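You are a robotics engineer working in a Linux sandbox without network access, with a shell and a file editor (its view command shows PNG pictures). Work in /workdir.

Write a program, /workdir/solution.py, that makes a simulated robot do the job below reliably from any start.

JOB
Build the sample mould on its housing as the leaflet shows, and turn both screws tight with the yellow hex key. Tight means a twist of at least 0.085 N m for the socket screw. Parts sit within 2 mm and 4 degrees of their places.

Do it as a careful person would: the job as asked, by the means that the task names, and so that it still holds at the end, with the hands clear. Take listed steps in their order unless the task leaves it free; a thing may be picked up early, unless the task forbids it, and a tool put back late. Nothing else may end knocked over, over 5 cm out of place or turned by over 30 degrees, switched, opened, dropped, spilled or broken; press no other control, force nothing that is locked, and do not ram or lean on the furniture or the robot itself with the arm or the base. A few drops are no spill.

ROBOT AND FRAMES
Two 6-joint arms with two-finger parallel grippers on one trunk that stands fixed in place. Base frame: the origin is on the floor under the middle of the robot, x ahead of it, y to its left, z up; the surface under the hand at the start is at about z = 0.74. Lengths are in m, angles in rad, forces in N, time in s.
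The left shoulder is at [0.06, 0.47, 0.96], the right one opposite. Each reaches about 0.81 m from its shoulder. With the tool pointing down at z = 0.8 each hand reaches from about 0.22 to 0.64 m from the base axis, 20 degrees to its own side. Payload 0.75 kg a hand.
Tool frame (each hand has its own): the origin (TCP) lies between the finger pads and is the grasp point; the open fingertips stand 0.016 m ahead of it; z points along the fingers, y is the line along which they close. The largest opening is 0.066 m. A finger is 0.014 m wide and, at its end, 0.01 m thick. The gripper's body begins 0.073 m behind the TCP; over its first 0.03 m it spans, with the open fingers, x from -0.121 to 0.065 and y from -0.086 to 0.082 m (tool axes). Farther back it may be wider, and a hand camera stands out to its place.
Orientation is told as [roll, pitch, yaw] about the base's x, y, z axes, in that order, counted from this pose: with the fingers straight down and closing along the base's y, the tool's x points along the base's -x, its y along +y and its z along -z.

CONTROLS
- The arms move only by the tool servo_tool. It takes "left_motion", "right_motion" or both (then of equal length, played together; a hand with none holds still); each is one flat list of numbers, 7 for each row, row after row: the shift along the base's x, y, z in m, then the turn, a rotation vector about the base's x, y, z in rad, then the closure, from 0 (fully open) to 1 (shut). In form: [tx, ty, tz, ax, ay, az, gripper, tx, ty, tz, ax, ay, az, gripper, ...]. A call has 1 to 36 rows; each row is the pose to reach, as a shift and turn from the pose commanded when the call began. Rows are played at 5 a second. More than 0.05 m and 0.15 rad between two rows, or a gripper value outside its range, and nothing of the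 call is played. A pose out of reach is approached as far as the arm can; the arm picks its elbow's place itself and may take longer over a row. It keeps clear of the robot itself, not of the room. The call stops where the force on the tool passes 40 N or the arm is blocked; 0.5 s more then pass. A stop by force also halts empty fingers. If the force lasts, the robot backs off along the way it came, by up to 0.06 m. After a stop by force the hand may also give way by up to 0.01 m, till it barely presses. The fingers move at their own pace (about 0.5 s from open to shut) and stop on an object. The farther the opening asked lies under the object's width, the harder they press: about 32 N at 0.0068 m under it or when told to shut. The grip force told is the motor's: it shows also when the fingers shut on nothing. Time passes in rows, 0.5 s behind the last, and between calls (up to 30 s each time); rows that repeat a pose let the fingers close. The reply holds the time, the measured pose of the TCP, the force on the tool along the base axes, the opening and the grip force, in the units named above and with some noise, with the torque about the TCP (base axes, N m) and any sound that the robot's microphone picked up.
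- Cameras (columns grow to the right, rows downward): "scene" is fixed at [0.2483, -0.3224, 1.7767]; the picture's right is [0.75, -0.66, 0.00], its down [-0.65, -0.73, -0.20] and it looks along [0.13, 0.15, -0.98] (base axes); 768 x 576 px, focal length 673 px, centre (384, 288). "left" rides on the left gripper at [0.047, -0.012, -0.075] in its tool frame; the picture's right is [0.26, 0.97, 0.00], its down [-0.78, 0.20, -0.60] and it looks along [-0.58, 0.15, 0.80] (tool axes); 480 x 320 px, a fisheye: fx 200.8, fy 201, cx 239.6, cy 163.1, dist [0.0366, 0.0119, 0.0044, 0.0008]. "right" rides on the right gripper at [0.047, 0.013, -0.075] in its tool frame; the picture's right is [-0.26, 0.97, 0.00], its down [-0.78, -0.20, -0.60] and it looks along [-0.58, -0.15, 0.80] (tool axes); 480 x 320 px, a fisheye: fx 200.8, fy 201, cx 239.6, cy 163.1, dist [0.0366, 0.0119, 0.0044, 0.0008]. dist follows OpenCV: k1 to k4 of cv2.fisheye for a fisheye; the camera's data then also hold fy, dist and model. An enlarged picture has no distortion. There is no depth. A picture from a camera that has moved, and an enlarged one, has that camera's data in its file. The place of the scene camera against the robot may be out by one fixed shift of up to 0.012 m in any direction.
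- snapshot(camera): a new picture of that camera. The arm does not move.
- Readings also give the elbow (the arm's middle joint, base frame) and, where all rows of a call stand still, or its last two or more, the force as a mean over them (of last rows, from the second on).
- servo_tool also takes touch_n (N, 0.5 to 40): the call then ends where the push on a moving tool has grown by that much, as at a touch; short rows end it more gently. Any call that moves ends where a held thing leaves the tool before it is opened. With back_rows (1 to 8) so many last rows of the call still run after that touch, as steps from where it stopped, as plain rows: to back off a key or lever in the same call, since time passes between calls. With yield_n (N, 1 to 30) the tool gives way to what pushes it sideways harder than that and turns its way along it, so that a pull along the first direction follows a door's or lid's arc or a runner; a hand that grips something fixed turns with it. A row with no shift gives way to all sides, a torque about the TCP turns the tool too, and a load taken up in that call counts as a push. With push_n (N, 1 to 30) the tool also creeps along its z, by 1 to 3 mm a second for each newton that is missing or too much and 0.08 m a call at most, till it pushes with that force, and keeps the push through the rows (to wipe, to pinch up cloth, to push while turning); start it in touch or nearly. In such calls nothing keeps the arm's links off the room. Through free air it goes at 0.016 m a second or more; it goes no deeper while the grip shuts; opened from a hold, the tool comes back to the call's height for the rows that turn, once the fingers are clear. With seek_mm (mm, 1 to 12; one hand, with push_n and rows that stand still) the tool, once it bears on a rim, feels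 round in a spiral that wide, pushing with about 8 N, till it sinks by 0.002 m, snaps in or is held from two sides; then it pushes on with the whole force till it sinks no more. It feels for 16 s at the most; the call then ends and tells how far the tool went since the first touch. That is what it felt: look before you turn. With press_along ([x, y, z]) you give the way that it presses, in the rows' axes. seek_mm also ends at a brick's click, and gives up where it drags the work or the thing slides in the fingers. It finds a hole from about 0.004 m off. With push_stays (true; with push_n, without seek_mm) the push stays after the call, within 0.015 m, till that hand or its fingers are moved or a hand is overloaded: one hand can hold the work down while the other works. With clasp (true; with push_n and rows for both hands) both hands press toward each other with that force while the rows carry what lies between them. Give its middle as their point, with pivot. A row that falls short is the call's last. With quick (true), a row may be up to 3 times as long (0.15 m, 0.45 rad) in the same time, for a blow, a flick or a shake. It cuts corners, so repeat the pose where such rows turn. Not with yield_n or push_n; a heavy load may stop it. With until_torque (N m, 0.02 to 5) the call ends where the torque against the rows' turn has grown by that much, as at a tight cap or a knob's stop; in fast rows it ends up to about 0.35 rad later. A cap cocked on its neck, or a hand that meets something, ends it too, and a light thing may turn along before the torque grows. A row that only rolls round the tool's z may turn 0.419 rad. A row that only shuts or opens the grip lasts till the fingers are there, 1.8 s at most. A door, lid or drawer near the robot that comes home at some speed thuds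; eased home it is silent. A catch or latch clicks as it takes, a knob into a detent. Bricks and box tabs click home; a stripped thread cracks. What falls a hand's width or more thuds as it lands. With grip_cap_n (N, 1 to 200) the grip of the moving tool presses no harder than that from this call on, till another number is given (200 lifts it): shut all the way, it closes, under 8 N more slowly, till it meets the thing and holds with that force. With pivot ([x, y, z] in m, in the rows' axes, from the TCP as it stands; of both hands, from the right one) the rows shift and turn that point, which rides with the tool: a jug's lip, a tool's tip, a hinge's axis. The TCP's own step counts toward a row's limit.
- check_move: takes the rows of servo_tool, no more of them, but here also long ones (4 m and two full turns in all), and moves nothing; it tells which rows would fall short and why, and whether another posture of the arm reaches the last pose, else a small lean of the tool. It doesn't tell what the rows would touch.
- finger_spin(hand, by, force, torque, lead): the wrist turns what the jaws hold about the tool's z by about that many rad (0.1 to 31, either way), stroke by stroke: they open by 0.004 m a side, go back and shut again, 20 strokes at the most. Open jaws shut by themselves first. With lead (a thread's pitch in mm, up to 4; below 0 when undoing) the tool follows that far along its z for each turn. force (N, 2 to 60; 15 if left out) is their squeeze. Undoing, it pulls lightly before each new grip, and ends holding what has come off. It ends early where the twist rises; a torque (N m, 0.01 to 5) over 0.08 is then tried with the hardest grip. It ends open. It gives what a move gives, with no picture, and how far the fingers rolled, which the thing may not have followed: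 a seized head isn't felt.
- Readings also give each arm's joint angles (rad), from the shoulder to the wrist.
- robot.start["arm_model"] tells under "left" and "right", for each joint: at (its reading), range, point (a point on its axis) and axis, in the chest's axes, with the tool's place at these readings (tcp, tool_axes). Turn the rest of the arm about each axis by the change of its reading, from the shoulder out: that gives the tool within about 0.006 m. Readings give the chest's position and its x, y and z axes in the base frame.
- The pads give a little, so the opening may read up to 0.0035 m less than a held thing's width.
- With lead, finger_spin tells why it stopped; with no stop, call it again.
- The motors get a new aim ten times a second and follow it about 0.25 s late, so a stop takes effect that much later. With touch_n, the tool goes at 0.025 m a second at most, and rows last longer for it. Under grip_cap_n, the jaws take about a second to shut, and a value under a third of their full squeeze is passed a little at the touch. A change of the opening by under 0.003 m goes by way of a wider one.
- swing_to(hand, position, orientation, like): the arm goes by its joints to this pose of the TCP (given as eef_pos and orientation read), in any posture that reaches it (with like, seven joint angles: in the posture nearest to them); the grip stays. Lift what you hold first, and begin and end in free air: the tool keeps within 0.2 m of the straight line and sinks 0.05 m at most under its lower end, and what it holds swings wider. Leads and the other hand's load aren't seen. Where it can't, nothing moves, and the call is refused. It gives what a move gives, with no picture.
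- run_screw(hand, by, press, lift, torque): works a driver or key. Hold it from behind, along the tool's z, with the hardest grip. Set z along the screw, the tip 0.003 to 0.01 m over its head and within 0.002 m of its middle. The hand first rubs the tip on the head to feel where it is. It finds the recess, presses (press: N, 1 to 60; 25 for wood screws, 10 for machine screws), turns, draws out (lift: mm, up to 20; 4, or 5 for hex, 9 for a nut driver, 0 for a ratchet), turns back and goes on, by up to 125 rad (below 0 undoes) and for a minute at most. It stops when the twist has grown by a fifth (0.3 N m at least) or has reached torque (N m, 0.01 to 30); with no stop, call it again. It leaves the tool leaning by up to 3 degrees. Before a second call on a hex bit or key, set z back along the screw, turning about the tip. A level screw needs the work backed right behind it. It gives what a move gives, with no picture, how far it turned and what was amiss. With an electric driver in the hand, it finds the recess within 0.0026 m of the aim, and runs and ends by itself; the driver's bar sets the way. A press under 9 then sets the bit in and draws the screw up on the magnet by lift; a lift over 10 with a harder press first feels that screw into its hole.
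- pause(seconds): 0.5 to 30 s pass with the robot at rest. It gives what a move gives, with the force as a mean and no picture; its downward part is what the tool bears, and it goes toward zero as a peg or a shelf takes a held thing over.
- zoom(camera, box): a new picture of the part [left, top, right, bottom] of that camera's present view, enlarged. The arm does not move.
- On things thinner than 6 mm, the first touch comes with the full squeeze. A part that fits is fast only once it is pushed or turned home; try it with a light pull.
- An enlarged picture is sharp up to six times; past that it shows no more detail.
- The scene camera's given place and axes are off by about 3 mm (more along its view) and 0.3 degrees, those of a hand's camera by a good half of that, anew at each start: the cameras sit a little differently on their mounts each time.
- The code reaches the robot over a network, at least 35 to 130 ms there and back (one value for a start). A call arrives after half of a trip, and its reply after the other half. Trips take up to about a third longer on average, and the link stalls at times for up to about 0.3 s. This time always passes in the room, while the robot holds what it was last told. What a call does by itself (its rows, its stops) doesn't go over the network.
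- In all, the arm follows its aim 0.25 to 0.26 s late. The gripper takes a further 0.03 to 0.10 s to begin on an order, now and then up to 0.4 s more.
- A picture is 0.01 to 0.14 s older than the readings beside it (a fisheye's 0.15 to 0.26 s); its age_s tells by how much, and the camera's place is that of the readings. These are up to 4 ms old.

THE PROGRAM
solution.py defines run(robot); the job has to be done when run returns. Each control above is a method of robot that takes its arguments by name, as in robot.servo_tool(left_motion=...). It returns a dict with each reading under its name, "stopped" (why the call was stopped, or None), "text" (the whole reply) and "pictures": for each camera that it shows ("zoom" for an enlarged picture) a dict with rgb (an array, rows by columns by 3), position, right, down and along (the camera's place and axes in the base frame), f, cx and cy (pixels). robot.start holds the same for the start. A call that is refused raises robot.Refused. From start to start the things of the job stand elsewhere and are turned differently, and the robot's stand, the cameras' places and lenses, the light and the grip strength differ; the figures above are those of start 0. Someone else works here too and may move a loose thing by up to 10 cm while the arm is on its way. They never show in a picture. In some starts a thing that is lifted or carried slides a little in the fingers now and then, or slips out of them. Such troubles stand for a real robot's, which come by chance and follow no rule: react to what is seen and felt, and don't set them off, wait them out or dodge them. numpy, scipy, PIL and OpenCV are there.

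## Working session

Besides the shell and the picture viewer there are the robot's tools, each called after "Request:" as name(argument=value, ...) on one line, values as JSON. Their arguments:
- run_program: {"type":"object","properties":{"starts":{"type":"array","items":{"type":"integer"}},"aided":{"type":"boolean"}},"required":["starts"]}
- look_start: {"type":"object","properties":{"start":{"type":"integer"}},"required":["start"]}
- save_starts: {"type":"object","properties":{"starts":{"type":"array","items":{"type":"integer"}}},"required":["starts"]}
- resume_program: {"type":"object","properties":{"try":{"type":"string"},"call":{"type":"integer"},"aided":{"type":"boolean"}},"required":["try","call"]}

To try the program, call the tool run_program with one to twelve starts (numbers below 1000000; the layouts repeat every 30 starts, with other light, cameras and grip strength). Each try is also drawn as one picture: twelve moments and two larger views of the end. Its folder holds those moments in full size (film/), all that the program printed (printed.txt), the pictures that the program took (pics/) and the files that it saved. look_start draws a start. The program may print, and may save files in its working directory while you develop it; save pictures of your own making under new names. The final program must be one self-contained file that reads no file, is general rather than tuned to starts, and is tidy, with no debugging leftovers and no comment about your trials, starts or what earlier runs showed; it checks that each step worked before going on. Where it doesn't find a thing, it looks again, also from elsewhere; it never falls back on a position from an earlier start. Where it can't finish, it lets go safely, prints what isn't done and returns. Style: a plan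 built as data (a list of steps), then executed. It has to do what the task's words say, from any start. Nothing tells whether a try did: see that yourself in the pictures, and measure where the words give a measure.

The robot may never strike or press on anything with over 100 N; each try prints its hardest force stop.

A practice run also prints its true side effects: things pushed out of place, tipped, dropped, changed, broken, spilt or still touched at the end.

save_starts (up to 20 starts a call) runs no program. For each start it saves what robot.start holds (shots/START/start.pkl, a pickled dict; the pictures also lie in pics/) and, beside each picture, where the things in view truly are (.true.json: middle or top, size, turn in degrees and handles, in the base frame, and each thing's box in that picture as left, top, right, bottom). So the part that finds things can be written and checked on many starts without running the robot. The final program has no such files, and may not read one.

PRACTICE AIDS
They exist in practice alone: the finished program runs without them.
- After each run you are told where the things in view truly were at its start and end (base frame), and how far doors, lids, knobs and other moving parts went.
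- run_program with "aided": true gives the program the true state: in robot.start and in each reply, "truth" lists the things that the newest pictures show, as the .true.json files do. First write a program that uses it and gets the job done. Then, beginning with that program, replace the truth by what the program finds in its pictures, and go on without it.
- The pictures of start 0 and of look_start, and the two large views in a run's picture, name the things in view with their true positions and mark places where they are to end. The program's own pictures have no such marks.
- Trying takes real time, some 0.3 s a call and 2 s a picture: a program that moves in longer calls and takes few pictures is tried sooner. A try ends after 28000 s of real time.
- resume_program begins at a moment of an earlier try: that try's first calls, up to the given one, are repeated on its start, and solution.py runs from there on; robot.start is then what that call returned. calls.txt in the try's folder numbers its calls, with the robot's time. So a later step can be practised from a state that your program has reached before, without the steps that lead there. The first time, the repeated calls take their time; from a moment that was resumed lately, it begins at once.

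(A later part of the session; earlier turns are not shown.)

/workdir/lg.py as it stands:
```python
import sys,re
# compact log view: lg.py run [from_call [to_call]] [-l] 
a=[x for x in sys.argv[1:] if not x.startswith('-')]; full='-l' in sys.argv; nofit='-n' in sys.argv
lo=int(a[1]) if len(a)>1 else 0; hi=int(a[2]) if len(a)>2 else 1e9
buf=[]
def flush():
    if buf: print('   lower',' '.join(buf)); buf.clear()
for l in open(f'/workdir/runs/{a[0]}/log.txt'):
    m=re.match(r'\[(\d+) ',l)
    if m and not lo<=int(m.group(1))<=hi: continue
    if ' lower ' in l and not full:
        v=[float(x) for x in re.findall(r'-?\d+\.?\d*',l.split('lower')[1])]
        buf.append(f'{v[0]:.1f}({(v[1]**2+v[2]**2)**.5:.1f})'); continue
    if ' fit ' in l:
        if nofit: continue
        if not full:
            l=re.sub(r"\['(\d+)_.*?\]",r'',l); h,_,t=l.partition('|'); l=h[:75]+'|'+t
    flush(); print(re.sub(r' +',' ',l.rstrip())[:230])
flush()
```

Request:
run_program(starts=[34,98,63,92])

```text
start 34: the program ran to its end; ended at 1144 s after 569 calls; force stops 3, the hardest at 40 N; side effects: none; picture: runs/028_start34/film.png
truly, at the start (base frame, m): ejector plate middle [0.367, 0.298, 0.745], turned -120.0 degrees; retainer plate middle [0.52, 0.287, 0.745], turned 33.0 degrees; core plate middle [0.434, 0.153, 0.75], turned 171.0 degrees; core insert middle [0.399, -0.049, 0.748], turned 119.0 degrees; cavity plate middle [0.508, -0.303, 0.75], turned -64.0 degrees; sprue bush middle [0.326, -0.212, 0.752], turned -168.0 degrees; ejector pin middle [0.33, 0.155, 0.78], turned -90.0 degrees; return spring middle [0.271, -0.143, 0.754], turned 76.0 degrees; ejector pin middle [0.33, 0.118, 0.78], turned -90.0 degrees; return spring middle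 [0.346, -0.133, 0.754], turned -167.0 degrees; socket screw middle [0.412, -0.321, 0.75], turned 95.0 degrees; socket screw middle [0.366, -0.177, 0.75], turned -109.0 degrees; t-handle hex key middle [0.42, -0.43, 0.796], turned -90.0 degrees
truly, at the end (base frame, m): ejector plate middle [0.5, -0.05, 0.761], turned 91.0 degrees; retainer plate middle [0.52, 0.287, 0.745], turned 33.0 degrees; core plate middle [0.434, 0.153, 0.75], turned 171.0 degrees; core insert middle [0.399, -0.049, 0.748], turned 119.0 degrees; cavity plate middle [0.508, -0.303, 0.75], turned -64.0 degrees; sprue bush middle [0.326, -0.212, 0.752], turned -168.0 degrees; ejector pin middle [0.33, 0.155, 0.78], turned -90.0 degrees; return spring middle [0.271, -0.143, 0.754], turned 76.0 degrees; ejector pin middle [0.33, 0.118, 0.78], turned -90.0 degrees; return spring middle [0.346, -0.133, 0.754], turned -167.0 degrees; socket screw middle [0.412, -0.321, 0.75], turned 95.0 degrees; socket screw middle [0.366, -0.177, 0.75], turned -109.0 degrees
Trouble at "mount the ejector plate": the left hand was stopped: stopped (left hand): the force on the tool passed its limit at 40 N (the readings are from after the stop); the commanded pose is now the measured one
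Trouble at "mount the ejector plate": not to be seen: ejector plate
Trouble at "mount the ejector plate": not to be seen: ejector plate
Trouble at "mount the ejector plate": not to be seen: ejector plate
Trouble at "mount the ejector plate": not to be seen: ejector plate
Not done: mount the ejector plate; stand the first ejector pin; stand the second ejector pin; mount the retainer plate; mount the first return spring; mount the second return spring; mount the core plate; set the core insert in; mount the cavity plate; set the sprue bush in; set the first screw in; set the second screw in; tighten the first screw; tighten the second screw; put the key back; take the hands away
calls 569 time 1144 cpu 219

start 98: the program ran to its end; ended at 614 s after 522 calls; force stops 0; side effects: none; picture: runs/028_start98/film.png
truly, at the start (base frame, m): ejector plate middle [0.438, -0.043, 0.745], turned -29.0 degrees; retainer plate middle [0.366, 0.097, 0.745], turned 63.0 degrees; core plate middle [0.542, 0.052, 0.75], turned 89.0 degrees; core insert middle [0.558, -0.238, 0.748], turned -118.0 degrees; cavity plate middle [0.295, -0.311, 0.75], turned -3.0 degrees; sprue bush middle [0.392, -0.407, 0.753], turned 10.0 degrees; ejector pin middle [0.28, 0.005, 0.78], turned -90.0 degrees; return spring middle [0.406, 0.231, 0.754], turned 150.0 degrees; ejector pin middle [0.28, -0.032, 0.78], turned -90.0 degrees; return spring middle [0.367, -0.042, 0.75], turned 102.0 degrees; socket screw middle [0.528, -0.535, 0.75], turned -107.0 degrees; socket screw middle [0.561, -0.503, 0.75], turned -175.0 degrees; t-handle hex key middle [0.37, -0.58, 0.796], turned -90.0 degrees
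truly, at the end (base frame, m): ejector plate middle [0.45, -0.2, 0.761], turned 90.0 degrees; retainer plate middle [0.45, -0.2, 0.771], turned 90.0 degrees; core plate middle [0.542, 0.052, 0.75], turned 89.0 degrees; core insert middle [0.558, -0.238, 0.748], turned -118.0 degrees; cavity plate middle [0.295, -0.311, 0.75], turned -3.0 degrees; sprue bush middle [0.392, -0.407, 0.753], turned 10.0 degrees; ejector pin middle [0.45, -0.187, 0.796], turned -121.0 degrees; return spring middle [0.45, -0.237, 0.79], turned 90.0 degrees; ejector pin middle [0.45, -0.213, 0.796], turned 59.0 degrees; return spring middle [0.367, -0.042, 0.75], turned 102.0 degrees; socket screw middle [0.528, -0.535, 0.75], turned -107.0 degrees; socket screw middle [0.561, -0.503, 0.75], turned -175.0 degrees
Trouble at "stand the second ejector pin": the right hand has no free path
Trouble at "mount the second return spring": no grip leads the spring to its place
Trouble at "mount the second return spring": no grip leads the spring to its place
Trouble at "mount the second return spring": no grip leads the spring to its place
Trouble at "mount the second return spring": no grip leads the spring to its place
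Trouble at "mount the second return spring": no grip leads the spring to its place
Not done: mount the second return spring; mount the core plate; set the core insert in; mount the cavity plate; set the sprue bush in; set the first screw in; set the second screw in; tighten the first screw; tighten the second screw; put the key back; take the hands away
calls 522 time 598 cpu 130

start 63: the program ran to its end; ended at 478 s after 331 calls; force stops 0; side effects: none; picture: runs/028_start63/film.png
truly, at the start (base frame, m): ejector plate middle [0.391, 0.129, 0.745], turned 139.0 degrees; retainer plate middle [0.605, 0.188, 0.745], turned -52.0 degrees; core plate middle [0.564, 0.032, 0.75], turned 70.0 degrees; core insert middle [0.329, -0.195, 0.748], turned 43.0 degrees; cavity plate middle [0.477, -0.447, 0.75], turned -103.0 degrees; sprue bush middle [0.268, -0.494, 0.753], turned -156.0 degrees; ejector pin middle [0.33, 0.005, 0.78], turned -90.0 degrees; return spring middle [0.43, 0.231, 0.754], turned 92.0 degrees; ejector pin middle [0.33, -0.032, 0.78], turned -90.0 degrees; return spring middle [0.372, -0.271, 0.754], turned 146.0 degrees; socket screw middle [0.28, -0.163, 0.75], turned 79.0 degrees; socket screw middle [0.392, -0.306, 0.75], turned -14.0 degrees; t-handle hex key middle [0.42, -0.58, 0.796], turned -90.0 degrees
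truly, at the end (base frame, m): ejector plate middle [0.5, -0.2, 0.761], turned -90.0 degrees; retainer plate middle [0.605, 0.188, 0.745], turned -52.0 degrees; core plate middle [0.564, 0.032, 0.75], turned 70.0 degrees; core insert middle [0.329, -0.195, 0.748], turned 43.0 degrees; cavity plate middle [0.477, -0.447, 0.75], turned -103.0 degrees; sprue bush middle [0.268, -0.494, 0.753], turned -156.0 degrees; ejector pin middle [0.501, -0.213, 0.796], turned 91.0 degrees; return spring middle [0.43, 0.231, 0.754], turned 92.0 degrees; ejector pin middle [0.334, -0.041, 0.779], turned -102.0 degrees; return spring middle [0.372, -0.271, 0.754], turned 146.0 degrees; socket screw middle [0.28, -0.163, 0.75], turned 79.0 degrees; socket screw middle [0.392, -0.306, 0.75], turned -14.0 degrees; t-handle hex key middle [0.42, -0.58, 0.796], turned -90.0 degrees; leaflet middle [0.807, -0.214, 0.873], turned -97.0 degrees
Trouble at "stand the second ejector pin": the right hand has no free path
Trouble at "stand the second ejector pin": the right hand has no free path
Trouble at "stand the second ejector pin": the pin is not where it was
Trouble at "stand the second ejector pin": the right hand has no free path
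Trouble at "stand the second ejector pin": the right hand has no free path
Not done: stand the second ejector pin; mount the retainer plate; mount the first return spring; mount the second return spring; mount the core plate; set the core insert in; mount the cavity plate; set the sprue bush in; set the first screw in; set the second screw in; tighten the first screw; tighten the second screw; put the key back; take the hands away
calls 331 time 478 cpu 150

start 92: the program ran to its end; ended at 1079 s after 973 calls; force stops 0; side effects: none; picture: runs/028_start92/film.png
truly, at the start (base frame, m): ejector plate middle [0.38, 0.257, 0.745], turned -25.0 degrees; retainer plate middle [0.386, 0.402, 0.745], turned -129.0 degrees; core plate middle [0.559, 0.147, 0.75], turned 75.0 degrees; core insert middle [0.563, -0.239, 0.748], turned 163.0 degrees; cavity plate middle [0.463, -0.124, 0.75], turned 103.0 degrees; sprue bush middle [0.259, 0.015, 0.753], turned -158.0 degrees; ejector pin middle [0.28, 0.305, 0.78], turned -90.0 degrees; return spring middle [0.384, 0.115, 0.754], turned 9.0 degrees; ejector pin middle [0.28, 0.268, 0.78], turned -90.0 degrees; return spring middle [0.558, 0.257, 0.754], turned -166.0 degrees; socket screw middle [0.21, 0.112, 0.75], turned 47.0 degrees; socket screw middle [0.399, -0.223, 0.75], turned 110.0 degrees; t-handle hex key middle [0.37, -0.28, 0.796], turned -90.0 degrees
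truly, at the end (base frame, m): ejector plate middle [0.45, 0.1, 0.761], turned 90.0 degrees; retainer plate middle [0.45, 0.1, 0.771], turned -90.0 degrees; core plate middle [0.45, 0.1, 0.816], turned 90.0 degrees; core insert middle [0.45, 0.1, 0.826], turned -90.0 degrees; cavity plate middle [0.45, 0.1, 0.836], turned 90.0 degrees; sprue bush middle [0.451, 0.099, 0.848], turned -90.0 degrees; ejector pin middle [0.45, 0.087, 0.796], turned 91.0 degrees; return spring middle [0.45, 0.138, 0.79], turned 105.0 degrees; return spring middle [0.451, 0.061, 0.79], turned 75.0 degrees; socket screw middle [0.21, 0.112, 0.75], turned 47.0 degrees; socket screw middle [0.399, -0.223, 0.75], turned 110.0 degrees
Trouble at "mount the second return spring": the spring has slid in the fingers
Trouble at "set the first screw in": the right hand has no free path
Trouble at "set the first screw in": the right hand has no free path
Trouble at "set the first screw in": the right hand has no free path
Trouble at "set the first screw in": the right hand has no free path
Trouble at "set the first screw in": the right hand has no free path
Not done: set the first screw in; set the second screw in; tighten the first screw; tighten the second screw; put the key back; take the hands away
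calls 973 time 1079 cpu 207
```

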